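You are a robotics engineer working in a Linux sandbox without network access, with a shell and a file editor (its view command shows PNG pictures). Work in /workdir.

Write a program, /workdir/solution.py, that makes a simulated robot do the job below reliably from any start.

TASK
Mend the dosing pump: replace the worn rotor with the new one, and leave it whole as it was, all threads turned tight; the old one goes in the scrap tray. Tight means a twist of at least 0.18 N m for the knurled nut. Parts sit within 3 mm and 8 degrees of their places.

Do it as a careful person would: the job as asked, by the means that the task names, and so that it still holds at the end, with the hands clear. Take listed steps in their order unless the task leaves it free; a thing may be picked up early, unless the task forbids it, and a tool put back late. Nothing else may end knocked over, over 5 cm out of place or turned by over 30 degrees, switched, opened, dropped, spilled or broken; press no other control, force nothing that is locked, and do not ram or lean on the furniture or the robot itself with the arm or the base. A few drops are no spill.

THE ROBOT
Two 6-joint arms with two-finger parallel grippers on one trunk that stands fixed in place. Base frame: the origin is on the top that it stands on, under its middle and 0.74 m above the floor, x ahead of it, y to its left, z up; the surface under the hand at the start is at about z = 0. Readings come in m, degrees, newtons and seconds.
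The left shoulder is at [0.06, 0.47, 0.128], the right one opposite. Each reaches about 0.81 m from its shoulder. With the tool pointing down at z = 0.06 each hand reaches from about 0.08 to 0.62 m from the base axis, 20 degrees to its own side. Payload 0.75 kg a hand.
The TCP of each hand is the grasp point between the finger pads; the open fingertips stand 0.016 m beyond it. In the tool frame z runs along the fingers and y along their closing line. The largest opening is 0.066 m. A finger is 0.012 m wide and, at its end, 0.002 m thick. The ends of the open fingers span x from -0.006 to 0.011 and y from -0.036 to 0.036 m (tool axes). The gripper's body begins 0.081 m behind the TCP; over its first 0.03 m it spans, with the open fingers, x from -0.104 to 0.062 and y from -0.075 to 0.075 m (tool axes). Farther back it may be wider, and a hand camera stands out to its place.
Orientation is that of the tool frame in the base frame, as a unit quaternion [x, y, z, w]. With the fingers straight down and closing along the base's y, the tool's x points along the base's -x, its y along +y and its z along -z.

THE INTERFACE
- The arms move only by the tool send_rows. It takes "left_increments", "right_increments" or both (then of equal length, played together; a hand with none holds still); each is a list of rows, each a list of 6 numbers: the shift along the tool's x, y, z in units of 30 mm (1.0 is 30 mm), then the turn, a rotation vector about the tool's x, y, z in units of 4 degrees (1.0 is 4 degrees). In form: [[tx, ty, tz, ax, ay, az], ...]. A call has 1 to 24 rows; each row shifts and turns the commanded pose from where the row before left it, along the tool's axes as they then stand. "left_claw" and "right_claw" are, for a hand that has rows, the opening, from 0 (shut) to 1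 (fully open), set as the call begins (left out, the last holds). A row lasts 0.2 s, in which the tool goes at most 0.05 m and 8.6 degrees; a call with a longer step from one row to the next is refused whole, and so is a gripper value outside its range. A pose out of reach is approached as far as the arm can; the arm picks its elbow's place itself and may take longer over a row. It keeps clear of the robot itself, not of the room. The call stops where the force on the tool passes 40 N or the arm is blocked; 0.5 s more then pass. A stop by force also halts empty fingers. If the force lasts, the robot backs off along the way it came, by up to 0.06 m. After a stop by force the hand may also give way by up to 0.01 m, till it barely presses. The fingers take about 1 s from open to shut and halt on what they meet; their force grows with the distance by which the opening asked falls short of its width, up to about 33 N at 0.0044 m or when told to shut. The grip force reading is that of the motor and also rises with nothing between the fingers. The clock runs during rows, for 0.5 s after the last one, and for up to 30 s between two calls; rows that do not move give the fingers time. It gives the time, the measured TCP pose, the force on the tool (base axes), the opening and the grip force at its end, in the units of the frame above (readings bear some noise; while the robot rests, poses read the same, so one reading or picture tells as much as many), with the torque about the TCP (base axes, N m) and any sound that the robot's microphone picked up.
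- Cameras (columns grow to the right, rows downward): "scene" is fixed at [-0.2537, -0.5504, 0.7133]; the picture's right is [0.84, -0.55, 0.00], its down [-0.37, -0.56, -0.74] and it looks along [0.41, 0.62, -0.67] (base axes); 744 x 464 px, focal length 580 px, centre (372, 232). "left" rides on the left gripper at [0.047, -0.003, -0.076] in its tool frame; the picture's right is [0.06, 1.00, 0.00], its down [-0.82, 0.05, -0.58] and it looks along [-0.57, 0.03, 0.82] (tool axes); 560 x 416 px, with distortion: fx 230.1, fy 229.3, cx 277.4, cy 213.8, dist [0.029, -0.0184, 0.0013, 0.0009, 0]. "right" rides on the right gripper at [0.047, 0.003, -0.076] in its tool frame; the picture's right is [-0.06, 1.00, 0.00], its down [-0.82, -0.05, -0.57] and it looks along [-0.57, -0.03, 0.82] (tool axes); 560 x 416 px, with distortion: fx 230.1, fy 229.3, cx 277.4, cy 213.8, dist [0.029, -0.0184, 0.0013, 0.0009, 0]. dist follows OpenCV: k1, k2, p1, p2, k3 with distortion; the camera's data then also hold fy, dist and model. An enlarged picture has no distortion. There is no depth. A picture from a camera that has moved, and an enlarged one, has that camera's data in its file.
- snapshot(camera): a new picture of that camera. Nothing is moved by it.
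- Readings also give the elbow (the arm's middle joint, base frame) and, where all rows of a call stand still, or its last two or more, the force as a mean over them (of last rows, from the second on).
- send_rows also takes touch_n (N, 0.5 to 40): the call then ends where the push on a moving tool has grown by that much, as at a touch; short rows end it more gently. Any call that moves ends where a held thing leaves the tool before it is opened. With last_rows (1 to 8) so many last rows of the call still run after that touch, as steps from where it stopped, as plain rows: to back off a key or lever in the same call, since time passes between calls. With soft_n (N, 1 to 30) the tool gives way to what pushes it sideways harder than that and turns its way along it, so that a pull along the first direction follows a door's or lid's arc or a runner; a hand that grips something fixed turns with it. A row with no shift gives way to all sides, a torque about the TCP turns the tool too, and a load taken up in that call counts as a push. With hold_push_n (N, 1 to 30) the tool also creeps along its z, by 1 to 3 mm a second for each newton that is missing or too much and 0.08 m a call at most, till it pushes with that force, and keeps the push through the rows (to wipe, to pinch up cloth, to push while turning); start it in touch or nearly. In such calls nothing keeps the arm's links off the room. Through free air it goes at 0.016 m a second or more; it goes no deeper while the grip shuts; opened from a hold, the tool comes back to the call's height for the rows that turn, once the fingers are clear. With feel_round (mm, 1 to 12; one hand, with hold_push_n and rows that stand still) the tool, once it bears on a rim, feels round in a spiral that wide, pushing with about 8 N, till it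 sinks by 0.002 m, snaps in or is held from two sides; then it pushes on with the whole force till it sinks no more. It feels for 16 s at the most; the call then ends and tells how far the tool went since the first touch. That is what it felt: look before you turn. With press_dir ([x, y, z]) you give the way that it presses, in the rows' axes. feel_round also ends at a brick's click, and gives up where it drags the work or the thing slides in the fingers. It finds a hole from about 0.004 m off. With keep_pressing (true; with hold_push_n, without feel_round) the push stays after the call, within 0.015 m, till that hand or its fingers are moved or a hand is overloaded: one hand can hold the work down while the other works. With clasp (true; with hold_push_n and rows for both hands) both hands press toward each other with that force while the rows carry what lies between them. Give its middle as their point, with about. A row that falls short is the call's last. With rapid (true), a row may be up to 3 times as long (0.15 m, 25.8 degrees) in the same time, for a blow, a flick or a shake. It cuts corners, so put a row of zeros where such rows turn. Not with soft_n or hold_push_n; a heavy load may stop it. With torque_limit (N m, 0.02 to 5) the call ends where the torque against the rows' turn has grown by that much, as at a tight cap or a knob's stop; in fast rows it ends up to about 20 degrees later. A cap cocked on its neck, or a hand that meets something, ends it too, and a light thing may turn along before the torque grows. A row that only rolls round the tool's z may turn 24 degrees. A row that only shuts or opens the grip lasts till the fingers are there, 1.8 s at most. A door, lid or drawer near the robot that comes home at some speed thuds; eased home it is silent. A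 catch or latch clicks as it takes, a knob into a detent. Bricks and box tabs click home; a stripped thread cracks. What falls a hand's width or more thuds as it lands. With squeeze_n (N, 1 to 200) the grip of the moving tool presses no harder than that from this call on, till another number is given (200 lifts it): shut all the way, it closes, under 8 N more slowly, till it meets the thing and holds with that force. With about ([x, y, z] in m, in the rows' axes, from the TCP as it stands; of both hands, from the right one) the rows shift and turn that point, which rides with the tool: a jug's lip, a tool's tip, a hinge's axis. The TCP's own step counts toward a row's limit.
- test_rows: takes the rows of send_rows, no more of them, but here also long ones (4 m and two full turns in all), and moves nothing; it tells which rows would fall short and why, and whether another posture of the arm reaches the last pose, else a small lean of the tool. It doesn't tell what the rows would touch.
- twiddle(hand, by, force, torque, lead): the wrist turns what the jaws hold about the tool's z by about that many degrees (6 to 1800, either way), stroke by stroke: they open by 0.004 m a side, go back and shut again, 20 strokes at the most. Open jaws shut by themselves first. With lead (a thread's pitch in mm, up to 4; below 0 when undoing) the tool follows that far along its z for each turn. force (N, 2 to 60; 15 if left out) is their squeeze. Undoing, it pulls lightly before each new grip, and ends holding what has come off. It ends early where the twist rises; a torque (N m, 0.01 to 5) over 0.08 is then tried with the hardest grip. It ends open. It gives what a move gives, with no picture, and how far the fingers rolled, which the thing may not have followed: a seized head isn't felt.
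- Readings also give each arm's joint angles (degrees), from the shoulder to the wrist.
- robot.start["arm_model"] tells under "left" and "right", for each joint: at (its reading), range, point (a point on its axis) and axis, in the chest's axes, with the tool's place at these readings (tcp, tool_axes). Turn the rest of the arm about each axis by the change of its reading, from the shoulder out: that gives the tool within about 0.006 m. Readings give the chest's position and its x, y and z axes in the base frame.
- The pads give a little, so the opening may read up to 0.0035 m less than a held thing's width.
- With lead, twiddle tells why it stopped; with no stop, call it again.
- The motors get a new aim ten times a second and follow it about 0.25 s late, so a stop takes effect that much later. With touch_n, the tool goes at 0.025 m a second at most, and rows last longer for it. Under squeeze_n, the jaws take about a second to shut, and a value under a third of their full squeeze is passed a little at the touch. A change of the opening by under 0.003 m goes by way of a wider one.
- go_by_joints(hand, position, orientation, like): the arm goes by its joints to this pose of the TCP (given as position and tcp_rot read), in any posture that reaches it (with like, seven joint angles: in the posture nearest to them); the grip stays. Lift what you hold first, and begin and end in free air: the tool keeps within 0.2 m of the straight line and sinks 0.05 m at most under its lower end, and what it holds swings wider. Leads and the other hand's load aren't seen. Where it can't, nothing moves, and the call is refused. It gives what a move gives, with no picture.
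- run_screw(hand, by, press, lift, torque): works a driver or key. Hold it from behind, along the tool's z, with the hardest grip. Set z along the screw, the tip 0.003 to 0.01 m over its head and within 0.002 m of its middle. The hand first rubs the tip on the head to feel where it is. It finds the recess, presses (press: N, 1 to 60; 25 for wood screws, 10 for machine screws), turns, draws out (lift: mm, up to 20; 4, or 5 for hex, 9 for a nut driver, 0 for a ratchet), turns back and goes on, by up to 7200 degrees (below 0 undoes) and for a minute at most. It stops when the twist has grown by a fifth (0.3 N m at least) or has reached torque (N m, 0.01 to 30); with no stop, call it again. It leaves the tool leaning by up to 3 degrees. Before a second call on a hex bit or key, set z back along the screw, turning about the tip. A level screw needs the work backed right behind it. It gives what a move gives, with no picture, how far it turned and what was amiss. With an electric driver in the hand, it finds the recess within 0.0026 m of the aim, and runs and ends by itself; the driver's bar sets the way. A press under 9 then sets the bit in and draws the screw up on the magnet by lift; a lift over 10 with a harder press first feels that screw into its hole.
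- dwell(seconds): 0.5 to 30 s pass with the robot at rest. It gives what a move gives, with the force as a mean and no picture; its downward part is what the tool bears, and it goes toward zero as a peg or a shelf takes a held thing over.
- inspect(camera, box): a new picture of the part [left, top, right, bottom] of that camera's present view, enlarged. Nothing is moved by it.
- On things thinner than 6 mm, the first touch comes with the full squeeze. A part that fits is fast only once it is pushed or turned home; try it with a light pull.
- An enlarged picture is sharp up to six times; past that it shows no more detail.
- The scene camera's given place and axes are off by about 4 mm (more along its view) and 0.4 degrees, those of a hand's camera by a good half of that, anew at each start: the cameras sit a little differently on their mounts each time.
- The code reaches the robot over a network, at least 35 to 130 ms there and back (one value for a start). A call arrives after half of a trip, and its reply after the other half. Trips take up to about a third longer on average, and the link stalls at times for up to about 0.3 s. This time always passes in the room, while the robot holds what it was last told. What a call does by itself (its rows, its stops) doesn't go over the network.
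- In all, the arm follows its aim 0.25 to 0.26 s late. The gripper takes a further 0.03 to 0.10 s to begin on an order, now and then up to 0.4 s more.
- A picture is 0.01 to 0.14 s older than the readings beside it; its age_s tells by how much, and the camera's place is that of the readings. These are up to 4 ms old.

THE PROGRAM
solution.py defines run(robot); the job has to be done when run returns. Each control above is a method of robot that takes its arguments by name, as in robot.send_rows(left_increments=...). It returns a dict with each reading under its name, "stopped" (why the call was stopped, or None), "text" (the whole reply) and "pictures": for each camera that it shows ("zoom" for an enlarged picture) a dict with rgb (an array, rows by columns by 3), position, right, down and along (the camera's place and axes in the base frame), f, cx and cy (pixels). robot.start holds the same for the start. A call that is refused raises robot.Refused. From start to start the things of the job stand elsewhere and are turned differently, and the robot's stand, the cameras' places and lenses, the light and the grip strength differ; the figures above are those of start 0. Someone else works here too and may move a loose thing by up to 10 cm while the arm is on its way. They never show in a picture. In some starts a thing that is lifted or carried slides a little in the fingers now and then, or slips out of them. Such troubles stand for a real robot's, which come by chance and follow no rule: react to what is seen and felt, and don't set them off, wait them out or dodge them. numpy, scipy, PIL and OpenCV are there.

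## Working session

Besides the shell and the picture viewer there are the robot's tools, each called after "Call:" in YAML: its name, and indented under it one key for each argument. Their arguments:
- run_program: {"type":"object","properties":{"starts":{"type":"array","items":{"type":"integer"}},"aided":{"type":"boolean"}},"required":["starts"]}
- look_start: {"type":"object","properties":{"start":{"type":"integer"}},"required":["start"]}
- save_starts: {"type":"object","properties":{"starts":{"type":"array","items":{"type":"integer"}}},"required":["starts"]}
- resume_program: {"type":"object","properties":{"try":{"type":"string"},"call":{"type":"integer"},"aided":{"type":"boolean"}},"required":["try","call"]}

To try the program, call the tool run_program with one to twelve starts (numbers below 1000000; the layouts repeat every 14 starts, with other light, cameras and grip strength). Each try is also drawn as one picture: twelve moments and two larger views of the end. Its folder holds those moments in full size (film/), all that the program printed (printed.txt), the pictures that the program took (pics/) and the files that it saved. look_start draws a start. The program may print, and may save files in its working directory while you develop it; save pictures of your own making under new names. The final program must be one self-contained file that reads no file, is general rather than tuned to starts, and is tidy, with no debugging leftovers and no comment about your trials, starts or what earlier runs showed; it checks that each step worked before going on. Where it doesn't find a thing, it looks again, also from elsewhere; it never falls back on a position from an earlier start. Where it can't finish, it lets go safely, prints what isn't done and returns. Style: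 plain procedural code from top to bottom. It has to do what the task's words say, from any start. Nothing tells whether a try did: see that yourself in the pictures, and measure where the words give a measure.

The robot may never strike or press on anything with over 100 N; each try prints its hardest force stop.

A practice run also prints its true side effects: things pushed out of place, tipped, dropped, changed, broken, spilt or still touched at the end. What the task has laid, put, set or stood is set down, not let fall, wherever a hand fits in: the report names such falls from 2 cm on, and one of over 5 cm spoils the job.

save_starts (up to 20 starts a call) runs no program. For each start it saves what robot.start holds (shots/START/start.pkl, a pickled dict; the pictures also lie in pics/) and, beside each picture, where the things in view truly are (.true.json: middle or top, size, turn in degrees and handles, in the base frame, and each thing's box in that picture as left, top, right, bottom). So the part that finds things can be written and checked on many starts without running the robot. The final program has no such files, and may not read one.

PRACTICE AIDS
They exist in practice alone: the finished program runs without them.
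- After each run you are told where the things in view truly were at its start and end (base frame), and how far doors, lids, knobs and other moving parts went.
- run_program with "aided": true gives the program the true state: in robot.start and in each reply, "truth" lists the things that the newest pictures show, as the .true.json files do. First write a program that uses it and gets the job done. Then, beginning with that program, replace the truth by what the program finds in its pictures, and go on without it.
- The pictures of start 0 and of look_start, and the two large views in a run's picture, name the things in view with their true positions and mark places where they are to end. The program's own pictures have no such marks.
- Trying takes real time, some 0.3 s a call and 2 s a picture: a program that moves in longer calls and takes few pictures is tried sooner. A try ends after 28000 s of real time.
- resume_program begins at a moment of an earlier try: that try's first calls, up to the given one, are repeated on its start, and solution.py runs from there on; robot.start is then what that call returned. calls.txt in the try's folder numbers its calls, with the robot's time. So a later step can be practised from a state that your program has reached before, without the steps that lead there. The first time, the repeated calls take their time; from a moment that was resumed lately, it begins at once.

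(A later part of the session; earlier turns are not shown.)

```bash
cd /workdir/dev; cat p4_find.py
```

```text
# ---------------------------------------------------------------- finding things

def look(cell, hand, points, thing=None, margin=12):
    """An enlarged picture of these points from a hand's camera, or with no hand from the scene camera.

    It comes with the solids that may hide the thing looked for.
    """
    lens = cell.scene if hand is None else Record(**{**vars(hand.lens), 'pose': hand.pose @ hand.mount})
    uv = pixels(lens, points).clip(0, lens.size)
    half = lens.size / 2 * np.clip(((np.ptp(uv, axis=0) + 2 * margin) / lens.size).max(), 1 / 5, 1)
    middle = ((uv.min(0) + uv.max(0)) / 2).clip(half, lens.size - half)
    reply = cell.robot.inspect(camera='scene' if hand is None else hand.name,
                               box=[int(round(v)) for v in (*(middle - half), *(middle + half))])
    pic = prepared(reply['pictures']['zoom'], lens.pose)
    pic.hiders = fixed_solids(cell) + [s for t in known(cell, [thing]) for s in placed(t.shape.opaque, pose_of(t))]
    for arm in cell.hands:
        pic.hiders += placed(own_solids(arm.opening), arm.pose) if arm is hand else arm_solids(arm)
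    return pic


def measure_scene(cell):
    """Set the scene camera's place right by the foot of the robot's own trunk."""
    pic = look(cell, None, TRUNK_FOOT.corners, margin=25)
    pic.hiders = [s for hand in cell.hands for s in arm_solids(hand)]
    found = search(pic, TRUNK_FOOT, [at()], 35, spread(10, 0.1, 0.1, 0.1))
    if found.score > 0.5 and found.share > 0.5:
        cell.scene.pose = at(*-found.pose[:2, 3]) @ cell.scene.pose


def measure_mount(hand):
    """Find where the camera sits on the hand from the outline of the fingers."""
    fingers = finger_corners(hand.opening, 30)
    shape = model(loops=[corners[list(edge)] for corners in fingers for edge in ((0, 1), (1, 2), (0, 4), (2, 6))])
    pic = look(hand.cell, hand, apply(hand.pose, np.vstack(finger_corners(hand.opening, 15))), margin=15)
    pic.hiders = []
    found = search(pic, shape, [hand.pose @ at(z=z) for z in (0, -5, -2.5, 2.5, 5)], 8, spread(4, 4, 0.15, 0.25))
    if found.score > 0.6:
        hand.mount = inv(found.pose) @ pic.pose
    return found.score > 0.6


def measure_hand(hand, nudged=0.05):
    """Correct the hand's error, and the place of a pump that may have been nudged so far, from a picture of the pump.

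    The unknowns are the hand's nine errors and a passing tilt of the tool that is not kept.
    Gives whether the pump was found, or None if too little of it is in view to tell.
    """
    pump, tool, first = hand.cell.pump, hand.pose, hand.measured_at is None
    drift = np.radians(0.06) + (0 if first else 0.004 * np.abs(hand.q - hand.measured_at))
    doubt = np.pad(hand.doubt, (0, 3)) + np.diag(np.r_[drift * np.ones(6), [0.5] * 3, np.radians([0.35] * 3)] ** 2)
    slope = np.c_[forward(hand, hand.q + hand.error[:6])[1], np.eye(6)]
    slope[:3] += np.cross(slope[3:].T, pump.pose[:3, 3] - tool[:3, 3]).T
    slope = -np.kron(np.eye(2), pump.pose[:3, :3].T) @ slope
    own, pump_doubt = slope @ doubt @ slope.T, spread(nudged, 0, 0, nudged)
    pic = look(hand.cell, hand, corners_of(pump), pump, 40 if first else 8)
    if first:
        guesses = [pump.pose @ at(z=70) @ tipped(a, b) @ at(z=-70, yaw=yaw)
                   for a in (-5, -2, 2, 5) for b in (-5, -2, 2, 5) for yaw in (-6, -2, 2, 6)]
        found = search(pic, pump.shape, guesses, 45, spread(12, 12, 3, 3), keep=8)
        turned = search(pic, pump.shape, [found.pose @ at(yaw=180)], 2, spread(12, 12, 3, 3), keep=1)
        if turned.score > found.score + 0.01 and all(arm.measured_at is None for arm in hand.cell.hands):
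            pump.pose, found = pump.pose @ at(yaw=180), turned
            slope = np.kron(np.eye(2), at(yaw=180)[:3, :3]) @ slope
            own = slope @ doubt @ slope.T
    elif outline(pic, pump.shape, pump.pose)[2] < 0.3:
        return None
    else:
        found = search(pic, pump.shape, [pump.pose @ at(yaw=nudged * k) for k in (0, -1, 1)], 7 + 2 * nudged, own + pump_doubt, 2)
    if found.score < 0.42:
        return False
    slid = pump_doubt @ inv(own + pump_doubt) @ untwist(inv(pump.pose) @ found.pose)
    pump.pose = pump.pose @ at(slid[0], slid[1], 0, np.degrees(slid[5]))
    error, change = hand.error, np.zeros(12)
    for _ in range(4):
        miss = untwist(inv(pump.pose) @ hand.pose @ inv(tool) @ found.pose) - slope[:, 9:] @ change[9:]
        change += doubt @ slope.T @ np.linalg.solve(own, miss)
        hand.error = error + change[:9]
        hand.pose = tool_pose(hand, hand.q)
    gain = doubt @ slope.T @ inv(own + pump_doubt)
    hand.doubt = (doubt - gain @ (own + pump_doubt - found.doubt) @ gain.T)[:9, :9]
    hand.measured_at = hand.q
    return True


def measure_at_pump(hand, nudged=0.5):
    if measure_hand(hand, nudged) is False and measure_hand(hand, 7) is False:
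        hand.cell.pump.lost = True
        raise Trouble('the pump is not where it was')


def calibrate(hand):
    """Before its first work, a hand looks at its own fingers and at the pump."""
    if hand.measured_at is not None:
        return
    pump, side, mounted = hand.cell.pump, np.sign(hand.foot[1, 3]), False
    set_claw(hand, FULL_OPENING)
    for x, y in ((-10, 0), (-10, 50), (-10, 100), (30, 70), (-10, 140), (20, 180)):
        view = at(max(pump.pose[0, 3] + x, 110), pump.pose[1, 3] + side * y, 215) @ DOWN
        if gap(view, hand.foot) < 505:
            travel(hand, view)
            mounted = mounted or measure_mount(hand)
            if mounted and measure_hand(hand):
                return
    pump.lost = True
    raise Trouble(f'the {hand.name} hand does not see the pump')


def nearest_hand(cell, pose):
    return min(cell.hands, key=lambda hand: gap(hand.foot, pose))


def lookouts(cell, middle, reach):
    """Yields the cameras (a hand, or None for the scene camera) as the hands go to places to look from."""
    yield None
    for x, y, yaw in ((0, 0.2, 0), (0, -0.2, 0), (0, 0.6, 0), (0, -0.6, 0), (0.3, 0.4, -45), (0.3, -0.4, 45), (-0.3, 0, 0)):
        spot = middle[:2] + reach * np.array([x, y])
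        view = at(max(spot[0], 110 if abs(spot[1]) < 150 else 40), spot[1], 300 if reach > 200 else 200, yaw) @ DOWN
        hand = nearest_hand(cell, view)
        if posture(hand, view) is not None and clearance(obstacles(cell, [hand.part]), view, FULL_OPENING, 12) > 0:
            if cell.pump.pose is not None and not cell.pump.lost:
                calibrate(hand)
            travel(hand, view)
            yield hand
            yield None


def unspun(part, pose, like_this):
    """The pose of a round part, turned back about its own axis to where it was."""
    return pose @ at(yaw=-yaw_of(inv(like_this) @ pose)) if part.round else pose


def fit_near(cell, hand, thing, place, reach):
    """Fit a thing that rests near a place in an enlarged picture. A lost part may have toppled."""
    doubt = spread(20, 20, 4, 5) if hand is not None and hand.measured_at is None else spread(10, 3, 0.6, 5)
    falls = thing.rests[1:] if thing.lost else ()
    pic = look(cell, hand, apply(place, thing.shape.corners), thing, 50 if falls else reach)
    turns = range(0, 180, 10) if thing.symmetry == 180 and thing.grips else thing.turns
    finds = [search(pic, thing.shape, [place @ at(yaw=yaw) for yaw in turns], reach, doubt, keep=4)]
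    for tilt in falls:
        rest = resting(thing, tilt)
        guesses = [place @ at(yaw=yaw) @ rest @ at(yaw=spin) for yaw in range(0, 360, 10) for spin in (0, 10, 20)[:1 + 2 * thing.round]]
        finds.append(search(pic, thing.shape, guesses, 2 * reach, spread(10, 2, 5 if tilt < 180 else 1, 8, rest), keep=8))
        finds[-1].pose = unspun(thing, finds[-1].pose, finds[-1].guess)
    return max(finds, key=merit)


def righted(pose, eye):
    """Where a level thing is that a camera at `eye`, tilted by an unknown angle, sees at this pose."""
    return levelled(at(*eye) @ twist(np.r_[0, 0, 0, np.cross(pose[:3, 2], [0, 0, 1])]) @ at(*-eye) @ pose, 0)


def find(cell, thing, middle=(110, 0), reach=450, looks=15):
    """Look for a thing that rests on the bench or in a tray, till it is found. Gives whether it was."""
    middle = np.r_[middle, TRAY_FLOOR / 2 if thing.grips else 0]
    space = middle + block(reach, reach, [0, thing.shape.corners[:, 2].max()])
    for _, hand in zip(range(looks), lookouts(cell, middle, reach)):
        if hand is None and thing.lost and thing.rests[1:] and reach < 200:
            continue
        pic, rough = look(cell, hand, space, thing), hand is not None and hand.measured_at is None
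        tint = tint_map(pic, thing)
        finds = [fit_near(cell, hand, thing, place, 3 * thing.step) for place in likely_places(pic, tint, thing, middle, reach)]
        finds = [found for found in finds
                 if found.score > thing.enough and found.share > 0.4 and has_tint(pic, tint, thing, found.pose)
                 and room(obstacles(cell, [thing]), apply(found.pose, thing.shape.corners)).min() > (-30 if rough else -7)]
        if finds:
            best = max(finds, key=lambda found: found.score * found.share ** 0.5)
            if rough:
                best.pose = righted(best.pose, pic.pose[:3, 3])
                travel(hand, hand.parking)
                truer = fit_near(cell, None, thing, best.pose, 45)
                best = truer if truer.score > 0.8 * thing.enough and truer.share > 0.3 else best
            floor = floor_at(cell, best.pose) if thing.grips else 0
            set_pose(thing, best.pose if tilt_of(best.pose) > 45 else levelled(best.pose, floor), None)
            return True
    return False


def floor_at(cell, pose):
    """The height of what a part at this place stands on."""
    return TRAY_FLOOR if any(tray.pose is not None and in_tray(tray, pose) for tray in (cell.scrap, cell.spares)) else 0


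def in_tray(tray, pose):
    return np.abs((inv(tray.pose) @ pose)[:2, 3]).max() < tray.shape.corners.max()


def sight(hand, part, reach, doubt):
    """The pose at which a hand's camera sees a part that is about where it was thought to be, or None."""
    pose = pose_of(part)
    turns = part.turns if reach > 5 or part.round else [0]
    guesses = [pose @ at(yaw=yaw) for yaw in turns]
    found = search(look(hand.cell, hand, corners_of(part), part, 15 + 2 * reach), part.shape, guesses, reach, doubt)
    return unspun(part, found.pose, pose) if found.score > part.enough else None


def seated(cell, part):
    return (part.on is cell.pump and gap(part.pose, part.seat) < 2.5 and part.pose[2, 3] < part.seat[2, 3] + 2.5
            and tilt_of(part.pose) < 5)


def see_on_pump(hand, part, reach, doubt):
    """Gives whether a part shows about its place on the pump, and notes its pose if it sits askew."""
    measure_at_pump(hand, 1.5)
    pose, expected = sight(hand, part, reach, doubt), part.pose
    if pose is not None:
        set_pose(part, pose, hand.cell.pump)
        if seated(hand.cell, part):
            part.pose = expected
    return pose is not None


def find_at_seat(cell, part):
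    """Look whether a lost part lies at its seat on the pump."""
    height = np.clip(pose_of(part)[2, 3], NUT_SEAT, NUT_FREE - 1) if part.round else part.seat[2, 3]
    part.on, part.pose = cell.pump, levelled(part.seat, height)
    hand = nearest_hand(cell, pose_of(part))
    calibrate(hand)
    set_claw(hand, FULL_OPENING)
    travel(hand, at(*pose_of(part)[:2, 3], height + 85) @ DOWN)
    return see_on_pump(hand, part, 4, spread(1, 2, 2, 3)) or see_on_pump(hand, part, 12, spread(5, 9, 10, 12))


def find_pump_again(cell):
    """Look for the pump by its edges alone, since its nuts may be off."""
    pump = cell.pump
    for hand in lookouts(cell, pump.pose[:3, 3], 140):
        pic = look(cell, hand, surroundings(pump.shape, pump.pose, 100), pump)
        guesses = [pump.pose @ at(yaw=yaw) for yaw in sorted(range(-52, 53, 4), key=abs)]
        rough = search(pic, pump.shape, guesses, 110, spread(10, 3, 0.6, 4), keep=8)
        found = fit_near(cell, hand, pump, levelled(rough.pose, 0), 20)
        if found.score > pump.enough and found.share > 0.4:
            pump.pose = levelled(found.pose, 0)
            return True
    return False


def find_again(cell, thing):
    """Look for a lost thing: at its seat if it was lost there, round the place where it was, then all over the bench."""
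    last, was = pose_of(thing), (thing.on, thing.pose)
    try:
        if thing is cell.pump:
            found = find_pump_again(cell)
        else:
            found = last[2, 3] > 50 and gap(last, cell.pump.pose @ thing.seat) < 30 and find_at_seat(cell, thing)
            if not found:
                thing.on = thing.pose = None
                found = find(cell, thing, last[:2, 3], 140) or find(cell, thing)
        if not found:
            raise Trouble(f'the {thing.name} is not to be seen')
        if (inv(last) @ pose_of(thing))[0, 0] < 0:
            thing.pose = thing.pose @ at(yaw=180)
        thing.lost = False
    finally:
        if thing.lost:
            thing.on, thing.pose = was


def survey(cell):
    for hand in cell.hands:
        if move(hand, hand.parking):
            raise Trouble(f'the {hand.name} hand was stopped on its way')
    measure_scene(cell)
    for thing, needed in ((cell.leaflet, False), (cell.pump, True), (cell.spares, False), (cell.scrap, True), (cell.new, True)):
        if not find(cell, thing, looks=15 if needed else 5) and needed:
            raise Trouble(f'the {thing.name} is not to be seen')
```

```bash
cd /workdir/dev; cat p5_handle.py p6_job.py
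```

```text
# ---------------------------------------------------------------- planning

def ease(hand, pose, grip, solids):
    """The room to spare, up to 16 mm, if this hand holds a part at this pose; below 0 if it cannot."""
    tool = pose @ grip.pose
    if tool[2, 2] > -0.5 or abs(tool[2, 1]) > 0.25 or gap(tool @ at(z=-150), hand.foot) > 560:
        return -np.inf
    spare = min(clearance(solids, tool, grip.open, 1), 16)
    q = posture(hand, tool) if spare > 0 else None
    if q is None or posture(hand, outward(hand, raised(tool, max(tool[2, 3] + 55, 150)), 10), q) is None:
        return -np.inf
    swing, bend, turn = np.degrees([abs(q[3]), q[4], abs(q[5])])
    joints = forward(hand, q + hand.error[:6])[2]
    if turn > WRIST_RANGE or swing > 70 or bend < 25 or room(solids, np.linspace(joints[2], joints[4], 9)).min() < 40:
        return -np.inf
    return spare * (1 - turn / 1000)


def best_hold(hand, part, pose, grip, solids):
    """Of the poses that look alike, the one at which the part is easiest to hold with this grip, and that ease."""
    if pose[2, 3] > 50 and grip.lean:
        return -np.inf, pose
    alike = [pose @ at(yaw=yaw) for yaw in range(0, 360, part.symmetry)]
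    return max(((ease(hand, p, grip, solids), p) for p in alike), key=lambda hold: hold[0])


def in_the_way(cell, part, pose):
    return obstacles(cell, [part, cell.pump] if pose[2, 3] > 50 else [part])


def ways_to_hold(cell, part):
    """The hands and grips that can take the part where it is, or the one that holds it, the best first."""
    for hand in cell.hands:
        if hand.part is part:
            return [Record(hand=hand, grip=Record(**{**vars(hand.grip), 'pose': inv(part.pose)}))]
    ways, solids = [], in_the_way(cell, part, pose_of(part))
    for hand in cell.hands:
        for grip in part.grips:
            spare, pose = best_hold(hand, part, pose_of(part), grip, solids)
            cost = 5 * grip.rank - min(spare, 10) + gap(hand.foot, pose) / 50 + tilt_of(pose @ grip.pose @ DOWN) / 10
            if spare > 0:
                ways.append(Record(hand=hand, grip=grip, start=pose, cost=cost))
    return sorted(ways, key=lambda way: way.cost)


def plan(cell, part, ways, goals, spare):
    """The first goal to which one of these ways brings the part with room to spare, and that way; or None."""
    solids = in_the_way(cell, part, goals[0]) if goals else None
    for goal in goals:
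        for way in ways:
            room_left, pose = best_hold(way.hand, part, goal, way.grip, solids)
            if room_left > spare:
                return way, pose
    return None


def free_spots(cell, part, near, tilt=0):
    """Poses with room for the part at this tilt, in the spares tray or on the bench between the known things, the best first."""
    ground = [corners_of(t) for t in known(cell, cell.parts)] + [apply(hand.foot, ARM_FOOT) for hand in cell.hands]
    bench = ConvexHull(np.vstack(ground)[:, :2]).equations
    solids = obstacles(cell, [part]) + planes_of([corners_of(cell.scrap)])
    if part.round and cell.cover.on is cell.pump and cell.worn.on is cell.pump:
        for kept in free_spots(cell, cell.cover, cell.pump.pose)[:1]:
            solids += placed(cell.cover.shape.bulk, kept)
    tall = obstacles(cell, [cell.pump, *cell.parts]) + placed(planes_of([block(60, 40, [0, 120])]), cell.pump.pose)
    rest = resting(part, tilt)
    plan_view = apply(rest, part.shape.corners)[:, :2]
    base = filled([*plan_view.min(0), 3], [*plan_view.max(0), 3], 19)

    def inland(points):
        return -(points[:, :2] @ bench[:, :2].T + bench[:, 2]).max(1)

    def free(points):
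        return np.minimum(room(solids, points), inland(points))

    spots = near[:3, 3] * [1, 1, 0] + grid(360, 10)
    spots = spots[free(spots + [0, 0, 3]) > plan_view.max(0).min() + 5]
    strain = np.min([np.abs(norm(spots - hand.foot[:3, 3], axis=1) - 350).clip(130) + max(gap(hand.foot, near), 480)
                     for hand in cell.hands], axis=0)
    ample = (room(tall, spots + [0, 0, 105]).clip(0, 120) + inland(spots).clip(0, 100)
             + spots[:, 0].clip(None, 60) + norm(spots, axis=1).clip(0, 190))
    costs = norm(spots - near[:3, 3], axis=1) / 15 + (strain - ample) / 4
    yaws = [yaw_of(cell.pump.pose) + turn for turn in range(0, 360 if tilt % 180 else part.symmetry, 30)]
    if part is cell.cover and cell.spares.pose is not None:
        yaws += [yaw_of(cell.spares.pose), yaw_of(cell.spares.pose) + 90]
    scored = []
    for yaw in yaws:
        spare = free((apply(at(yaw=yaw), base) + spots[:, None]).reshape(-1, 3)).reshape(len(spots), len(base)).min(1)
        cost = np.where(spare > 5, costs - spare.clip(None, 26) - 6 * spare.clip(None, 12), np.inf)
        while len(scored) < 400 * (yaws.index(yaw) + 1) / len(yaws) and np.isfinite(cost).any():
            spot = spots[cost.argmin()]
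            scored.append((cost.min(), at(*spot[:2], floor_at(cell, at(*spot)), yaw) @ rest))
            cost[norm(spots - spot, axis=1) < 25] = np.inf
    return [pose for _, pose in sorted(scored, key=lambda entry: entry[0])]


# ---------------------------------------------------------------- handling

def check_grasp(hand):
    """See how the part lies in the fingers, in which it may have slid."""
    for reach, doubt in ((3, spread(1.5, 1.5, 3, 3)), (10, spread(4, 5, 10, 10))):
        pose = sight(hand, hand.part, reach, doubt)
        if pose is not None:
            return set_pose(hand.part, pose, hand)


def see_resting(hand, part, reach):
    """See where a part rests on the bench or in a tray."""
    lies = toppled(part) % 180 > 0
    pose = sight(hand, part, reach, spread(reach / 3, 1 + reach / 7, 6 if lies else 0.5, reach / 2 + 4 * lies, part.pose))
    if pose is None:
        part.lost = True
        raise Trouble(f'the {part.name} is not where it was')
    part.pose = pose if toppled(part) else levelled(pose)


def take(part, way):
    """Take a part and lift it clear, unless the hand has it already."""
    hand, grip = way.hand, way.grip
    if hand.part is part:
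        return
    fitted = part.on is hand.cell.pump
    set_pose(part, way.start, part.on)
    calibrate(hand)
    set_claw(hand, grip.open)
    for height, reach in ((55, 14), (22, 4), (0, 3)):
        goal = at(z=height) @ pose_of(part) @ grip.pose
        if height > 50:
            travel(hand, goal)
        elif move(hand, goal, step=6):
            raise Trouble(f'the hand met something on its way to the {part.name}')
        else:
            settle(hand, goal, 1.2 if height else 0.8)
        if fitted:
            measure_at_pump(hand)
        else:
            if height > 50:
                measure_hand(hand)
            see_resting(hand, part, reach)
    settle(hand, pose_of(part) @ grip.pose, 1.2, 2)
    set_claw(hand, 0, LIGHT_SQUEEZE if fitted and part.round else FULL_SQUEEZE)
    if abs(hand.opening - grip.width) > 4:
        part.lost = True
        raise Trouble(f'the fingers did not get hold of the {part.name}')
    hand.part, hand.grip = part, grip
    set_pose(part, pose_of(part), hand)
    if move(hand, at(z=28) @ hand.pose, step=3.5) and hand.part is part:
        release(hand).lost = True
        raise Trouble(f'the {part.name} does not come away')
    set_claw(hand, 0)
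    check_grasp(hand)


def release(hand, on=None):
    part = let_go(hand, on)
    set_claw(hand, hand.grip.open - 4)
    return part


def put_down(hand, goal):
    """Lower the held part till it rests, and let go of it."""
    part = hand.part

    def height():
        return pose_of(part)[2, 3] - goal[2, 3]

    travel(hand, at(z=28) @ goal @ inv(part.pose))
    measure_hand(hand)
    check_grasp(hand)
    settle(hand, at(z=12) @ goal @ inv(part.pose), 1.5, 3)
    for _ in range(5):
        before = height()
        touched = move(hand, at(z=-8) @ goal @ inv(part.pose), step=1, touch_n=8)
        if not touched or height() < -3 or (before - height() < 1.5 and height() < 7):
            break
    if height() > 7:
        move(hand, at(z=30) @ hand.pose, step=6)
        hand.cell.taken.append(goal)
        raise Trouble(f'the {part.name} met something as it was set down')
    release(hand)
    part.pose = at(*(part.pose - goal)[:3, 3]) @ goal
    move(hand, at(z=40) @ hand.pose, step=6)
    see_resting(hand, part, 10 if toppled(part) else 5)


def insert(hand, seat, top):
    """Bring the held part down over a shaft or studs of this height, to its seat on the pump."""
    part, pump = hand.part, hand.cell.pump

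    def goal(z):
        return pump.pose @ levelled(seat, z) @ inv(part.pose)

    def height():
        return pose_of(part)[2, 3]

    travel(hand, goal(top + 25))
    measure_at_pump(hand)
    for _ in range(5):
        move(hand, goal(top + 8), step=6)
        measure_at_pump(hand)
        check_grasp(hand)
        settle(hand, goal(top + 2.5), 0.7)
        move(hand, goal(top - 3.5), step=1.5)
        for _ in range(6):
            if height() > top - 2.2:
                move(hand, goal(height() - 0.5))
        if height() > top - 2.2:
            continue
        for _ in range(3):
            move(hand, goal(seat[2, 3] - 0.5), step=1.5)
            if height() < seat[2, 3] + 1:
                break
        check_grasp(hand)
        if height() < seat[2, 3] + 2.5:
            release(hand, pump)
            part.pose = seat
            move(hand, at(z=25) @ hand.pose, step=6)
            return check_seated(hand, part)
    raise Trouble(f'the {part.name} does not go into its place')


def check_seated(hand, part):
    if not (see_on_pump(hand, part, 3, spread(1, 1.5, 2, 3)) and seated(hand.cell, part)):
        part.lost = True
        raise Trouble(f'the {part.name} does not sit in its place')


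def bring(cell, part, goals):
    """Take the part for the first of these goals that can be reached, and give the hand and that goal.

    If no hand and grip suit both places, the part is first set down at a place between.
    """
    goals = [goal for goal in goals if goal[2, 3] > 50 or all(gap(goal, spot) > 20 for spot in cell.taken)]
    for _ in range(3):
        ways = ways_to_hold(cell, part)
        direct = (len(goals) > 1 and plan(cell, part, ways, goals, 13)) or plan(cell, part, ways, goals, 0)
        if direct is not None:
            take(part, direct[0])
            return direct[0].hand, direct[1]
        onward = [Record(hand=hand, grip=grip) for hand in cell.hands for grip in part.grips]
        onward = [way for way in onward if plan(cell, part, [way], goals, 2)]
        spots = free_spots(cell, part, at(cell.pump.pose[0, 3]), toppled(part))
        relays = (plan(cell, part, ways, [spot], 7) for spot in spots
                  if all(gap(spot, other) > 20 for other in cell.taken) and plan(cell, part, onward, [spot], 9))
        relay = next(filter(None, relays), None)
        if relay is None:
            break
        take(part, relay[0])
        put_down(relay[0].hand, relay[1])
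    raise Trouble(f'no hand can take the {part.name} to its place')


# ---------------------------------------------------------------- turning the nuts

STROKE_OPENING = 36


def on_nut(hand, nut, yaw, above=0):
    return at(*(pose_of(nut) @ nut.grips[0].pose)[:3, 3] + [0, 0, above], yaw) @ DOWN


def go_to_nut(cell, nut, sense):
    """Put a hand round a nut. Gives it with the wrist angles at which its strokes begin and end."""
    hand = nearest_hand(cell, pose_of(nut))
    calibrate(hand)
    middle, solids = bearing(hand, pose_of(nut)), obstacles(cell, [part for part in cell.parts if part.on is cell.pump])
    runs = [[]]
    for angle in range(-WRIST_RANGE + 5, WRIST_RANGE, 10):
        if clearance(solids, on_nut(hand, nut, middle - angle), STROKE_OPENING, 1) > 10:
            runs[-1].append(angle)
        else:
            runs.append([])
    run = max(runs, key=len)
    if len(run) < 6:
        raise Trouble('there is no room to turn a nut')
    first, last = (run[0], run[-1])[::sense]
    set_claw(hand, STROKE_OPENING + 4)
    if gap(hand.pose, pose_of(nut)) < 10:
        roll(hand, first - wrist_angle(hand))
    else:
        travel(hand, on_nut(hand, nut, middle - first, 40))
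    measure_at_pump(hand)
    settle(hand, on_nut(hand, nut, yaw_of(hand.pose), 22), 1.2)
    if move(hand, on_nut(hand, nut, yaw_of(hand.pose)), step=5):
        raise Trouble('the hand met something on its way to a nut')
    return hand, first, last


def centre_on(hand, nut, angle):
    """With the fingers open, turn the wrist to this angle and set the tool on the nut's axis."""
    if abs(angle - wrist_angle(hand)) > 10:
        roll(hand, angle - wrist_angle(hand), STROKE_OPENING)
    measure_at_pump(hand, 1)
    settle(hand, on_nut(hand, nut, yaw_of(hand.pose)))


def stroke(hand, nut, degrees, squeeze=None):
    """Turn the nut, after gripping it if a squeeze is given, and keep count of its height."""
    turned = roll(hand, degrees, None if squeeze is None else 0, squeeze)
    if abs(hand.opening - nut.grips[0].width) > 4:
        raise Trouble('the fingers lost hold of a nut')
    nut.pose = levelled(nut.seat, np.clip(nut.pose[2, 3] - turned / 360 * PITCH, NUT_SEAT, NUT_FREE))
    return abs(turned) / 360


def see_height(hand, nut):
    pose = sight(hand, nut, 3, spread(0.4, 2, 0.5, 3))
    if pose is None:
        nut.lost = True
        raise Trouble('a nut does not show on its stud')
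    nut.pose = levelled(nut.seat, np.clip(pose[2, 3], NUT_SEAT, NUT_FREE))
    return pose[2, 3]


def unscrew(cell, nut):
    hand, first, last = go_to_nut(cell, nut, -1)
    for _ in range(3):
        turns = (NUT_FREE - nut.pose[2, 3]) / PITCH + 0.6
        while turns > 0:
            centre_on(hand, nut, first)
            turns -= max(stroke(hand, nut, last - wrist_angle(hand), FULL_SQUEEZE if nut.pose[2, 3] < NUT_SEAT + 0.3 else 10), 0.1)
        centre_on(hand, nut, (first + last) / 2)
        if see_height(hand, nut) > NUT_FREE - 1.2:
            nut.pose = nut.seat
            return
    raise Trouble('a nut does not come up')


def tighten(cell, nut):
    """Spin the nut down in long strokes, then turn on in short steps till the wrist feels it tight."""
    hand, first, last = go_to_nut(cell, nut, 1)
    idle = []
    while nut.pose[2, 3] > NUT_SEAT + 0.8:
        centre_on(hand, nut, first)
        stroke(hand, nut, min(last - wrist_angle(hand), (nut.pose[2, 3] - NUT_SEAT - 0.7) / PITCH * 360), LIGHT_SQUEEZE)
        idle.append(hand.twist)
    idle, turns = np.clip(np.median(idle or [0.05]), -0.05, 0.15), 0
    while turns < 3.5:
        centre_on(hand, nut, first)
        turns += stroke(hand, nut, 10, FULL_SQUEEZE)
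        while wrist_angle(hand) < last - 20 and hand.twist - idle < 0.3:
            turns += max(stroke(hand, nut, 26 if hand.twist - idle < 0.08 else 8), 0.01)
        if hand.twist - idle >= 0.3:
            set_claw(hand, STROKE_OPENING)
            move(hand, at(z=25) @ hand.pose, step=6)
            nut.pose = levelled(nut.seat, NUT_SEAT)
            return check_seated(hand, nut)
    raise Trouble('a nut does not get tight')


# ---------------------------------------------------------------- the job

def set_aside(cell, part):
    if part.on is cell.pump and part.round and part.pose[2, 3] < NUT_FREE - 0.01:
        unscrew(cell, part)
    if part.on is not None:
        put_down(*bring(cell, part, free_spots(cell, part, pose_of(part), toppled(part))))


def scrap(cell, part):
    tray = cell.scrap

    def spots():
        return [tray.pose @ at(x, y, TRAY_FLOOR, yaw) @ resting(part, toppled(part))
                for x, y in ((0, 0), (25, 0), (-25, 0), (0, 25), (0, -25)) for yaw in (0, 90, 180, 270)]

    if part.on is None and in_tray(tray, part.pose):
        return
    hand, goal = bring(cell, part, spots())
    travel(hand, at(z=70) @ goal @ inv(part.pose))
    if sight(hand, tray, 15, spread(5, 3, 0.5, 4)) is None:
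        tray.lost = True
        find_again(cell, tray)
        hand, goal = bring(cell, part, spots())
    put_down(hand, goal)


def mount(cell, part, top):
    """Put a part on its seat. If it has toppled, it is first set right, a quarter turn at a time."""
    if seated(cell, part):
        return
    for _ in range(2):
        if toppled(part):
            put_down(*bring(cell, part, free_spots(cell, part, pose_of(part), 90 if toppled(part) == 180 else 0)))
    hand, goal = bring(cell, part, [cell.pump.pose @ part.seat])
    insert(hand, inv(cell.pump.pose) @ goal, top)


def fasten(cell, nut):
    mount(cell, nut, STUD_TOP)
    tighten(cell, nut)


def park(cell):
    """Set down what the hands hold, and take them clear of the work."""
    for hand in cell.hands:
        if hand.part is not None:
            put_down(*bring(cell, hand.part, free_spots(cell, hand.part, hand.pose, toppled(hand.part))))
    for hand in cell.hands:
        travel(hand, hand.parking)


def finish(cell):
    """Park, and see that the worn rotor is still in the scrap tray."""
    scrap(cell, cell.worn)
    park(cell)
    pic = look(cell, None, corners_of(cell.scrap), cell.worn)
    found = search(pic, cell.worn.shape, [pose_of(cell.worn)], 15, spread(8, 3, 2, 5))
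    if found.share > 0.6 and found.score < 0.25:
        cell.worn.lost = True
        find_again(cell, cell.worn)
        scrap(cell, cell.worn)
        park(cell)


def get_clear(cell):
    """Open the hands that hold nothing, and lift both above the work."""
    for hand in cell.hands:
        if hand.pose[2, 3] < 155:
            if hand.part is None:
                set_claw(hand, max(hand.opening + 6, STROKE_OPENING))
            move(hand, above(hand, hand.pose, min(hand.pose[2, 3] + 90, 160)), step=6)


def persist(cell, step, *details):
    """Do a step. After a trouble, get clear, look again for whatever is lost and do it anew. Gives the last trouble."""
    for tries in range(5):
        try:
            if tries:
                get_clear(cell)
            for thing in cell.things:
                if thing.lost:
                    find_again(cell, thing)
            return step(cell, *details)
        except (Trouble, cell.robot.Refused) as error:
            trouble = error
    return trouble


def run(robot):
    cell = Record(robot=robot, taken=[])
    cell.scene = prepared(robot.start['pictures']['scene'], camera_pose(robot.start['pictures']['scene']))
    cell.hands = [new_hand(cell, name) for name in ('left', 'right')]
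    list_things(cell)
    steps = [('find the things', survey),
             ('take the first nut off', set_aside, cell.nuts[0]),
             ('take the second nut off', set_aside, cell.nuts[1]),
             ('take the cover off', set_aside, cell.cover),
             ('put the worn rotor in the scrap tray', scrap, cell.worn),
             ('fit the new rotor', mount, cell.new, SHAFT_TOP),
             ('fit the cover', mount, cell.cover, STUD_TOP),
             ('fit and tighten the first nut', fasten, cell.nuts[0]),
             ('fit and tighten the second nut', fasten, cell.nuts[1]),
             ('get clear and check the scrap tray', finish)]
    for done, (_, step, *details) in enumerate(steps):
        trouble = persist(cell, step, *details)
        if trouble:
            for thing in cell.things:
                thing.lost = False
            persist(cell, get_clear)
            persist(cell, park)
            print(f'Stopped because {trouble}. Not done:', '; '.join(entry[0] for entry in steps[done:]))
            return
```

```bash
cd /workdir/dev; cat dbg.py; cat xr.py; cat mock.py; cat tt.py; cat lg.sh; cat sub.py
```

```text
# ---------------------------------------------------------------- DEV ONLY
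import json, pickle, time, os, sys, traceback
np.set_printoptions(precision=1, suppress=True, linewidth=200)
D = Record(calls=0, n=0, reply=None, t0=time.time(), depth=0, log=open('log.txt', 'w'), last={}, step=0, resume=None, first=0, stop=99, cell=None, pics=0, piccall=0, clock=0)
TRUE = {'pump': 'dosing pump', 'leaflet': 'dosing pump leaflet', 'cover': 'pump cover', 'nut': 'knurled nut'}
def log(*a): print(f'#{D.calls} {D.clock:.0f}s', ' ' * D.depth, *a, file=D.log, flush=True)
def say(*a): log(*a); print(f'#{D.calls} {D.clock:.0f}s', *a, flush=True)
def fmt(T): return 'None' if T is None else f'[{T[0,3]:.1f} {T[1,3]:.1f} {T[2,3]:.1f} y{yaw_of(T):.1f} t{min(tilt_of(T),180-tilt_of(T)):.1f}]'
def note_truth(r):
    for name in {t['name'] for t in r.get('truth') or []}:
        now = [t for t in r['truth'] if t['name'] == name and 'centre' in t]
        for t in now:
            old = D.last.setdefault(name, [])
            k = min(range(len(old)), key=lambda k: norm(np.subtract(old[k]['centre'], t['centre'])), default=None)
            d = 9 if k is None else norm(np.subtract(old[k]['centre'], t['centre']))
            if len(old) < len(now) and d > 0.01: old.append(t); continue
            if name in ('dosing pump', 'dosing pump leaflet', 'scrap tray', 'spares tray') and (d > 0.0025 or abs(t['yaw'] - old[k]['yaw']) > 2):
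                say('TRUTH MOVED', name, old[k]['centre'], old[k]['yaw'], '->', t['centre'], t['yaw'])
            old[k] = t
def off(thing, pose=None):
    pose = pose_of(thing) if pose is None else pose
    now = [t for t in D.reply.get('truth') or [] if t['name'] == TRUE.get(thing.name, thing.name) and 'centre' in t]
    if not now or pose is None: return ''
    c = apply(pose, np.array([0, 0, thing.shape.corners[:, 2].max() / 2]))
    t = min(now, key=lambda t: norm(np.array(t['centre']) * 1000 - c)); s = thing.symmetry if thing.name != 'pump' else 360
    return f'off{c - np.array(t["centre"]) * 1000} {(yaw_of(pose) - t["yaw"] + s / 2) % s - s / 2:.0f}' + (f' TRUE TILT {t["tilt"]}' if t['tilt'] > 2 else '')
class Spy:
    def __init__(s, robot): s.r = robot; s.start = robot.start; s.Refused = robot.Refused; D.reply = robot.start; note_truth(robot.start)
    def borrow(s):
        shot = pickle.load(open('/workdir/shots/0/start.pkl', 'rb')); k = D.resume.split('start')[1].split('/')[0]
        pics = {c: {**json.load(open(f'{os.path.dirname(D.resume)}/pics/000_{c}.json')), 'rgb': shot['pictures'][c]['rgb']} for c in ('scene', 'left', 'right')}
        s.start = {**shot, **s.start, 'pictures': pics}; return s
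    def __getattr__(s, name):
        def f(**k):
            try: r = getattr(s.r, name)(**k)
            except s.Refused as e: say('REFUSED', name, str(e)[:300]); raise
            D.calls += 1; D.reply = r; D.clock = r.get("clock", D.clock)
            if r.get('pictures'): note_truth(r); D.pics += 1; D.piccall = D.calls
            extra = [l[:200] for l in r['text'].split('\n') if l and not l.startswith(('left_', 'right_', 'chest', 'clock', 'left joints', 'right joints', 'stops so far'))]
            if name == 'send_rows':
                h = 'left' if 'left_increments' in k else 'right'
                log('.', h[0], len(k[h + '_increments']), {a: round(b, 2) for a, b in k.items() if 'incr' not in a} or '', 'pos', np.array(r[h + '_position']) * 1000, 'q', np.array(r[h + '_joint angles']), 'F', np.array(r[h + '_wrist_force']),
                    f"Mz {r[h + '_moment'][2]:.2f} o {r[h + '_opening'] * 1000:.1f}", [e for e in extra if not e.startswith('All ')] or '')
                if (r.get('stopped') and 'touch_n' not in k) or any('sound' in e.lower() or 'heard' in e.lower() for e in extra): say('STOP', h, [e[:110] for e in extra])
            return r
        return f
def overlay(pic, shape, pose, tag):
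    im = (255 * (pic.rgb / 255) ** 0.8).astype(np.uint8).copy()
    for u in pixels(pic, outline(pic, shape, pose, 5)[0]).round().astype(int): im[u[1], u[0]] = (255, 0, 0); im[u[1], u[0] + 1] = (255, 0, 0)
    cv2.putText(im, f'{D.calls} {tag}', (4, 14), 0, 0.5, (0, 255, 0), 1)
    D.n += 1; os.makedirs('o', exist_ok=True); cv2.imwrite(f'o/{D.calls:04d}_{D.n:03d}.jpg', im[..., ::-1], [1, 88])
_search = search
def search(pic, shape, guesses, reach, doubt, keep=3):
    f = _search(pic, shape, guesses, reach, doubt, keep); D.found = f
    thing = min((t for t in D.cell.things if t.shape is shape), key=lambda t: gap(pose_of(t), f.pose) if (t.on or t).pose is not None else 50, default=None)
    name = thing.name if thing else 'foot' if shape is TRUNK_FOOT else 'fingers'
    overlay(pic, shape, f.pose, f'{name} {f.score:.2f}')
    pickle.dump(dict(n=D.pics, call=D.piccall, name=name, pose=pic.pose, f=pic.f, centre=pic.centre, hiders=pic.hiders, guesses=guesses, reach=reach, doubt=doubt, keep=keep, found=vars(f), truth=D.reply.get('truth')), open(f'o/{D.calls:04d}_{D.n:03d}.pkl', 'wb'))
    d = untwist(inv(guesses[0]) @ f.pose)
    log(f'see {name} {f.score:.2f}/{f.share:.2f}', fmt(f.pose), 'moved', d[:3], np.degrees(d[3:]), off(thing, f.pose) if thing else '')
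    return f
def brief(x):
    if isinstance(x, Record): return getattr(x, 'name', 'cell' if hasattr(x, 'robot') else fmt(getattr(x, 'pose', None)))
    if isinstance(x, np.ndarray): return fmt(x) if x.shape == (4, 4) else str(x) if x.size < 7 else '..'
    if isinstance(x, float): return f'{x:.2f}'
    if isinstance(x, (list, tuple)): return '(' + ' '.join(brief(y) for y in x[:4]) + ')'
    return '' if callable(x) else str(x)
def traced(name, after=None, before=True):
    f = globals().get(name)
    if f is None: return
    def g(*a, **k):
        if before: log('>', name, *[brief(x) for x in a if not hasattr(x, 'robot')])
        D.depth += 1
        try: r = f(*a, **k)
        finally: D.depth -= 1
        if after: log('<', name, after(r, *a))
        return r
    g.__name__ = name; globals()[name] = g
for n in 'calibrate take put_down insert check_seated unscrew tighten travel get_clear find_again find_at_seat find_pump_again park mount'.split(): traced(n)
traced('bring', lambda r, *a: brief(r))
traced('has_tint', lambda r, *a: r, False)
traced('find', lambda r, cell, t, *a: f'{r} {fmt(t.pose)}')
traced('measure_hand', lambda r, h, *a: f'{r} err {np.degrees(h.error[:6])} {h.error[6:]} pump {fmt(h.cell.pump.pose)} {off(h.cell.pump)}', False)
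traced('measure_mount', lambda r, h: f'{r} {h.mount[:3, 3]}', False)
traced('check_grasp', lambda r, h: f'grasp {untwist(h.part.pose @ h.grip.pose) * [1, 1, 1, 57.3, 57.3, 57.3]}', False)
traced('settle', lambda r, h, g, *a: f'miss {untwist(inv(g) @ h.pose) * [1, 1, 1, 57.3, 57.3, 57.3]}', False)
traced('move', lambda r, h, g, *a: f'{fmt(h.pose)} for {fmt(g)}' + (f' part {fmt(pose_of(h.part))}' if h.part else ''), False)
traced('stroke', lambda r, h, n, *a: f'{r * 360:.0f} deg z {n.pose[2, 3]:.2f} twist {h.twist:.2f} wrist {wrist_angle(h):.0f}', False)
traced('go_to_nut', lambda r, *a: brief(r))
def save_state(cell):
    ref = lambda x: None if x is None else [k for k, t in enumerate(cell.things + cell.hands) if t is x][0]
    plain = lambda r: {k: v for k, v in vars(r).items() if isinstance(v, (np.ndarray, bool, int, float, type(None)))}
    pickle.dump(([(plain(t), ref(t.on)) for t in cell.things], [(plain(h), ref(h.part), h.grip) for h in cell.hands], D.calls, D.step, cell.scene.pose, cell.taken), open(f'ck{D.step}.pkl', 'wb'))
def load_state(cell, path):
    things, hands, D.calls, D.first, *more = pickle.load(open(path, 'rb'))
    if more: cell.scene.pose, cell.taken = more
    every = cell.things + cell.hands
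    for t, (v, on) in zip(cell.things, things): t.pose = v['pose']; t.on = None if on is None else every[on]
    for h, (v, part, grip) in zip(cell.hands, hands): vars(h).update(v); h.part = None if part is None else every[part]; h.grip = grip; note(h, cell.robot.start); h.aim = h.q
_persist = persist
class Enough(BaseException): pass
def persist(cell, step, *details):
    D.cell = cell; trouble = None
    if D.step == 0 and D.resume: load_state(cell, D.resume)
    if D.step >= D.stop: raise Enough
    if D.step >= D.first:
        save_state(cell); say(f'STEP {D.step}', step.__name__, brief(details[0]) if details else '', f'real {time.time() - D.t0:.0f}')
        if D.step in D.before: D.before[D.step](cell)
        trouble = _persist(cell, step, *details)
    D.step += 1
    return trouble
D.before = {}
def trouble_init(s, *a):
    Exception.__init__(s, *a)
    say('TROUBLE', *a, '@', ' '.join(f.name for f in traceback.extract_stack()[:-1] if f.name not in ('g', 'run', 'persist', '<module>') and 'solution' in f.filename))
    if 'truth' in D.cell.robot.start:
        r = D.cell.robot.snapshot(camera='scene'); log('TRUTH', [(t['name'], t['centre'], t['yaw'], t['tilt']) for t in r['truth'] if 'centre' in t])
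Trouble.__init__ = trouble_init
_run = run
def run(robot):
    try: _run(Spy(robot).borrow() if D.resume else Spy(robot))
    except Enough: pass
    say(f'END pics {D.pics} real {time.time() - D.t0:.0f}')
D.resume = '/workdir/runs/025_start8/ck7.pkl'
def tighten(cell, nut): raise Enough
exec(open('lib.py').read())
import sys,traceback,os
class Refused(Exception): pass
class Mock:
    Refused=Refused
    def __init__(s,n):
        s.start=shot(n); s.r=dict(s.start); s.clock=0; s.calls=0; s.cell=None; s.slow=0; s.worst=(99,''); s.width=25; s.low=99
    def send_rows(s,**k):
        name=[n for n in('left','right') if n+'_increments' in k][0]; hand=[h for h in s.cell.hands if h.name==name][0]
        rows=k[name+'_increments']; assert 1<=len(rows)<=24,len(rows)
        T=forward(hand,hand.q)[0]; q=hand.q
        for r in rows:
            r=np.array(r)*np.r_[[30]*3,[np.radians(4)]*3]
            assert norm(r[:3])<50 and (np.degrees(norm(r[3:]))<8.6 or norm(r[:5])==0 and np.degrees(abs(r[5]))<=24),r
            T=T@twist(r); q=solve(hand,T,q); assert q is not None
            assert (q>hand.limits[:,0]).all() and (q<hand.limits[:,1]).all(), np.degrees(q)
            c=room(fixed_solids(s.cell)+placed(s.cell.leaflet.shape.bulk,s.L['dosing pump leaflet']),apply(T,np.vstack(GRIPPER_BODY))).min()
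            if c<s.worst[0]: s.worst=(round(c),fmt(T))
            s.low=min(s.low,apply(T,np.vstack(GRIPPER_BODY))[:,2].min())
        s.clock+=.2*len(rows)+.6; s.calls+=1
        a=np.zeros(7); a[JOINTS]=np.degrees(q)
        s.r.update({name+'_position':T[:3,3]/1000,name+'_tcp_rot':Rotation.from_matrix(T[:3,:3]).as_quat(),name+'_joint angles':a,'stopped':None})
        if name+'_claw' in k:
            o=k[name+'_claw']*66
            s.r[name+'_opening']=(o or s.width)/1000
        nut=min(s.cell.nuts,key=lambda n:gap(pose_of(n),T)) if s.cell.pump.pose is not None else None
        s.r[name+'_moment']=[0,0,0.5 if nut is not None and nut.on is s.cell.pump and nut.pose[2,3]<88.01 else 0.05]
        return dict(s.r)
def drive(hand,path,**o):
    for f in range(0,len(path),24): send(hand,rows_between(hand,[hand.q]+path[f:f+24]),**o); hand.aim=hand.q
    return False
_lt=list_things
def list_things(cell): cell.robot.cell=cell; _lt(cell)
def find(cell,t,*a,**k):
    if t.name in os.environ.get('MISS','').split(','): return False
    t.pose=cell.robot.L[{'pump':'dosing pump','leaflet':'dosing pump leaflet'}.get(t.name,t.name)]; return True
def measure_hand(hand,n=0): hand.measured_at=hand.q; return True
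def measure_mount(h): return True
def measure_scene(c): pass
def finish(cell): park(cell)
def sight(hand,part,*a): return pose_of(part) if part.on is not None or not part.grips else at(z=floor_at(hand.cell,part.pose)-corners_of(part)[:,2].min())@part.pose
_take=take
def take(part,way):
    way.hand.cell.robot.width=way.grip.width; _take(part,way)
_bring=bring
def bring(cell,part,goals):
    t=time.time(); hand,goal=_bring(cell,part,goals)
    LOG.append(f"{part.name.split()[0]}:{hand.name[0]}r{hand.grip.rank}"+(f'L{hand.grip.lean}' if hand.grip.lean else '')+f"y{yaw_of(hand.pose):.0f}>({goal[0,3]:.0f},{goal[1,3]:.0f},{goal[2,3]:.0f})"+(f' T{time.time()-t:.0f}' if time.time()-t>8 else '')); return hand,goal
_put=put_down
def put_down(hand,goal):
    if sys._getframe(1).f_code.co_name=='bring': LOG.append(f'RELAY {hand.name[0]} {fmt(goal)}')
    EXTRA.append((apply(goal,hand.part.shape.corners),(0,160,0) if hand.name=='left' else (200,0,200))); _put(hand,goal)
_g=go_to_nut
def go_to_nut(*a):
    a[0].robot.width=25; r=_g(*a)
    if a[2]<0: LOG.append(f'span{r[1]},{r[2]}')
    return r
def trouble_init(s,*a): Exception.__init__(s,*a); LOG.append('TROUBLE '+a[0]+' @'+sys._getframe(1).f_code.co_name)
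Trouble.__init__=trouble_init
LOG=[]; EXTRA=[]
if __name__=='__main__':
  for n in eval(sys.argv[1]):
    R=Mock(n); R.L=layout(n); LOG.clear(); EXTRA.clear(); t=time.time()
    try: run(R)
    except Exception as e: LOG.append(traceback.format_exc()[-700:])
    print(n,f'{R.clock:.0f}s {R.calls}c real{time.time()-t:.0f} worst{R.worst[0]}',' '.join(LOG),flush=True)
    if len(sys.argv)>2:
        import map as M
        cv2.imwrite(f'/tmp/map{n}.png',cv2.resize(cv2.putText(M.mapim(R.L,EXTRA),str(n),(5,25),0,.9,(0,0,0),2),None,fx=.7,fy=.7,interpolation=cv2.INTER_AREA))
import pickle,glob,sys
for run in sys.argv[2:]:
    last=[]
    for f in sorted(glob.glob(f'/workdir/runs/{run}/o/*.pkl')):
        d=pickle.load(open(f,'rb'))
        for t in d['truth'] or []:
            if t['name']==sys.argv[1] and 'centre' in t and t['centre'][2]<.04:
                v=(t['centre'],t['yaw'],t['tilt'])
                if v not in last[-3:]: print(run,d['call'],v); last.append(v)
#!/bin/bash
# lg.sh run from to [pattern-to-drop]
awk -F'[# ]' -v a=$2 -v b=$3 '$2>=a && $2<=b' /workdir/runs/$1/log.txt | grep -v "${4:- \. [lr] \|< move\|measure_hand}" | sed 's/  */ /g; s/\[ /[/g' | cut -c1-${W:-150}
def sub(f,a,b,n=1):
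    s=open('/workdir/dev/'+f).read(); assert s.count(a)>=1,(f,a); assert n is None or s.count(a)==n,(f,a,s.count(a)); open('/workdir/dev/'+f,'w').write(s.replace(a,b))
def between(f,a,b,new):
    s=open('/workdir/dev/'+f).read(); i=s.index(a); j=s.index(b,i) if b else len(s); open('/workdir/dev/'+f,'w').write(s[:i]+new+s[j:])
```

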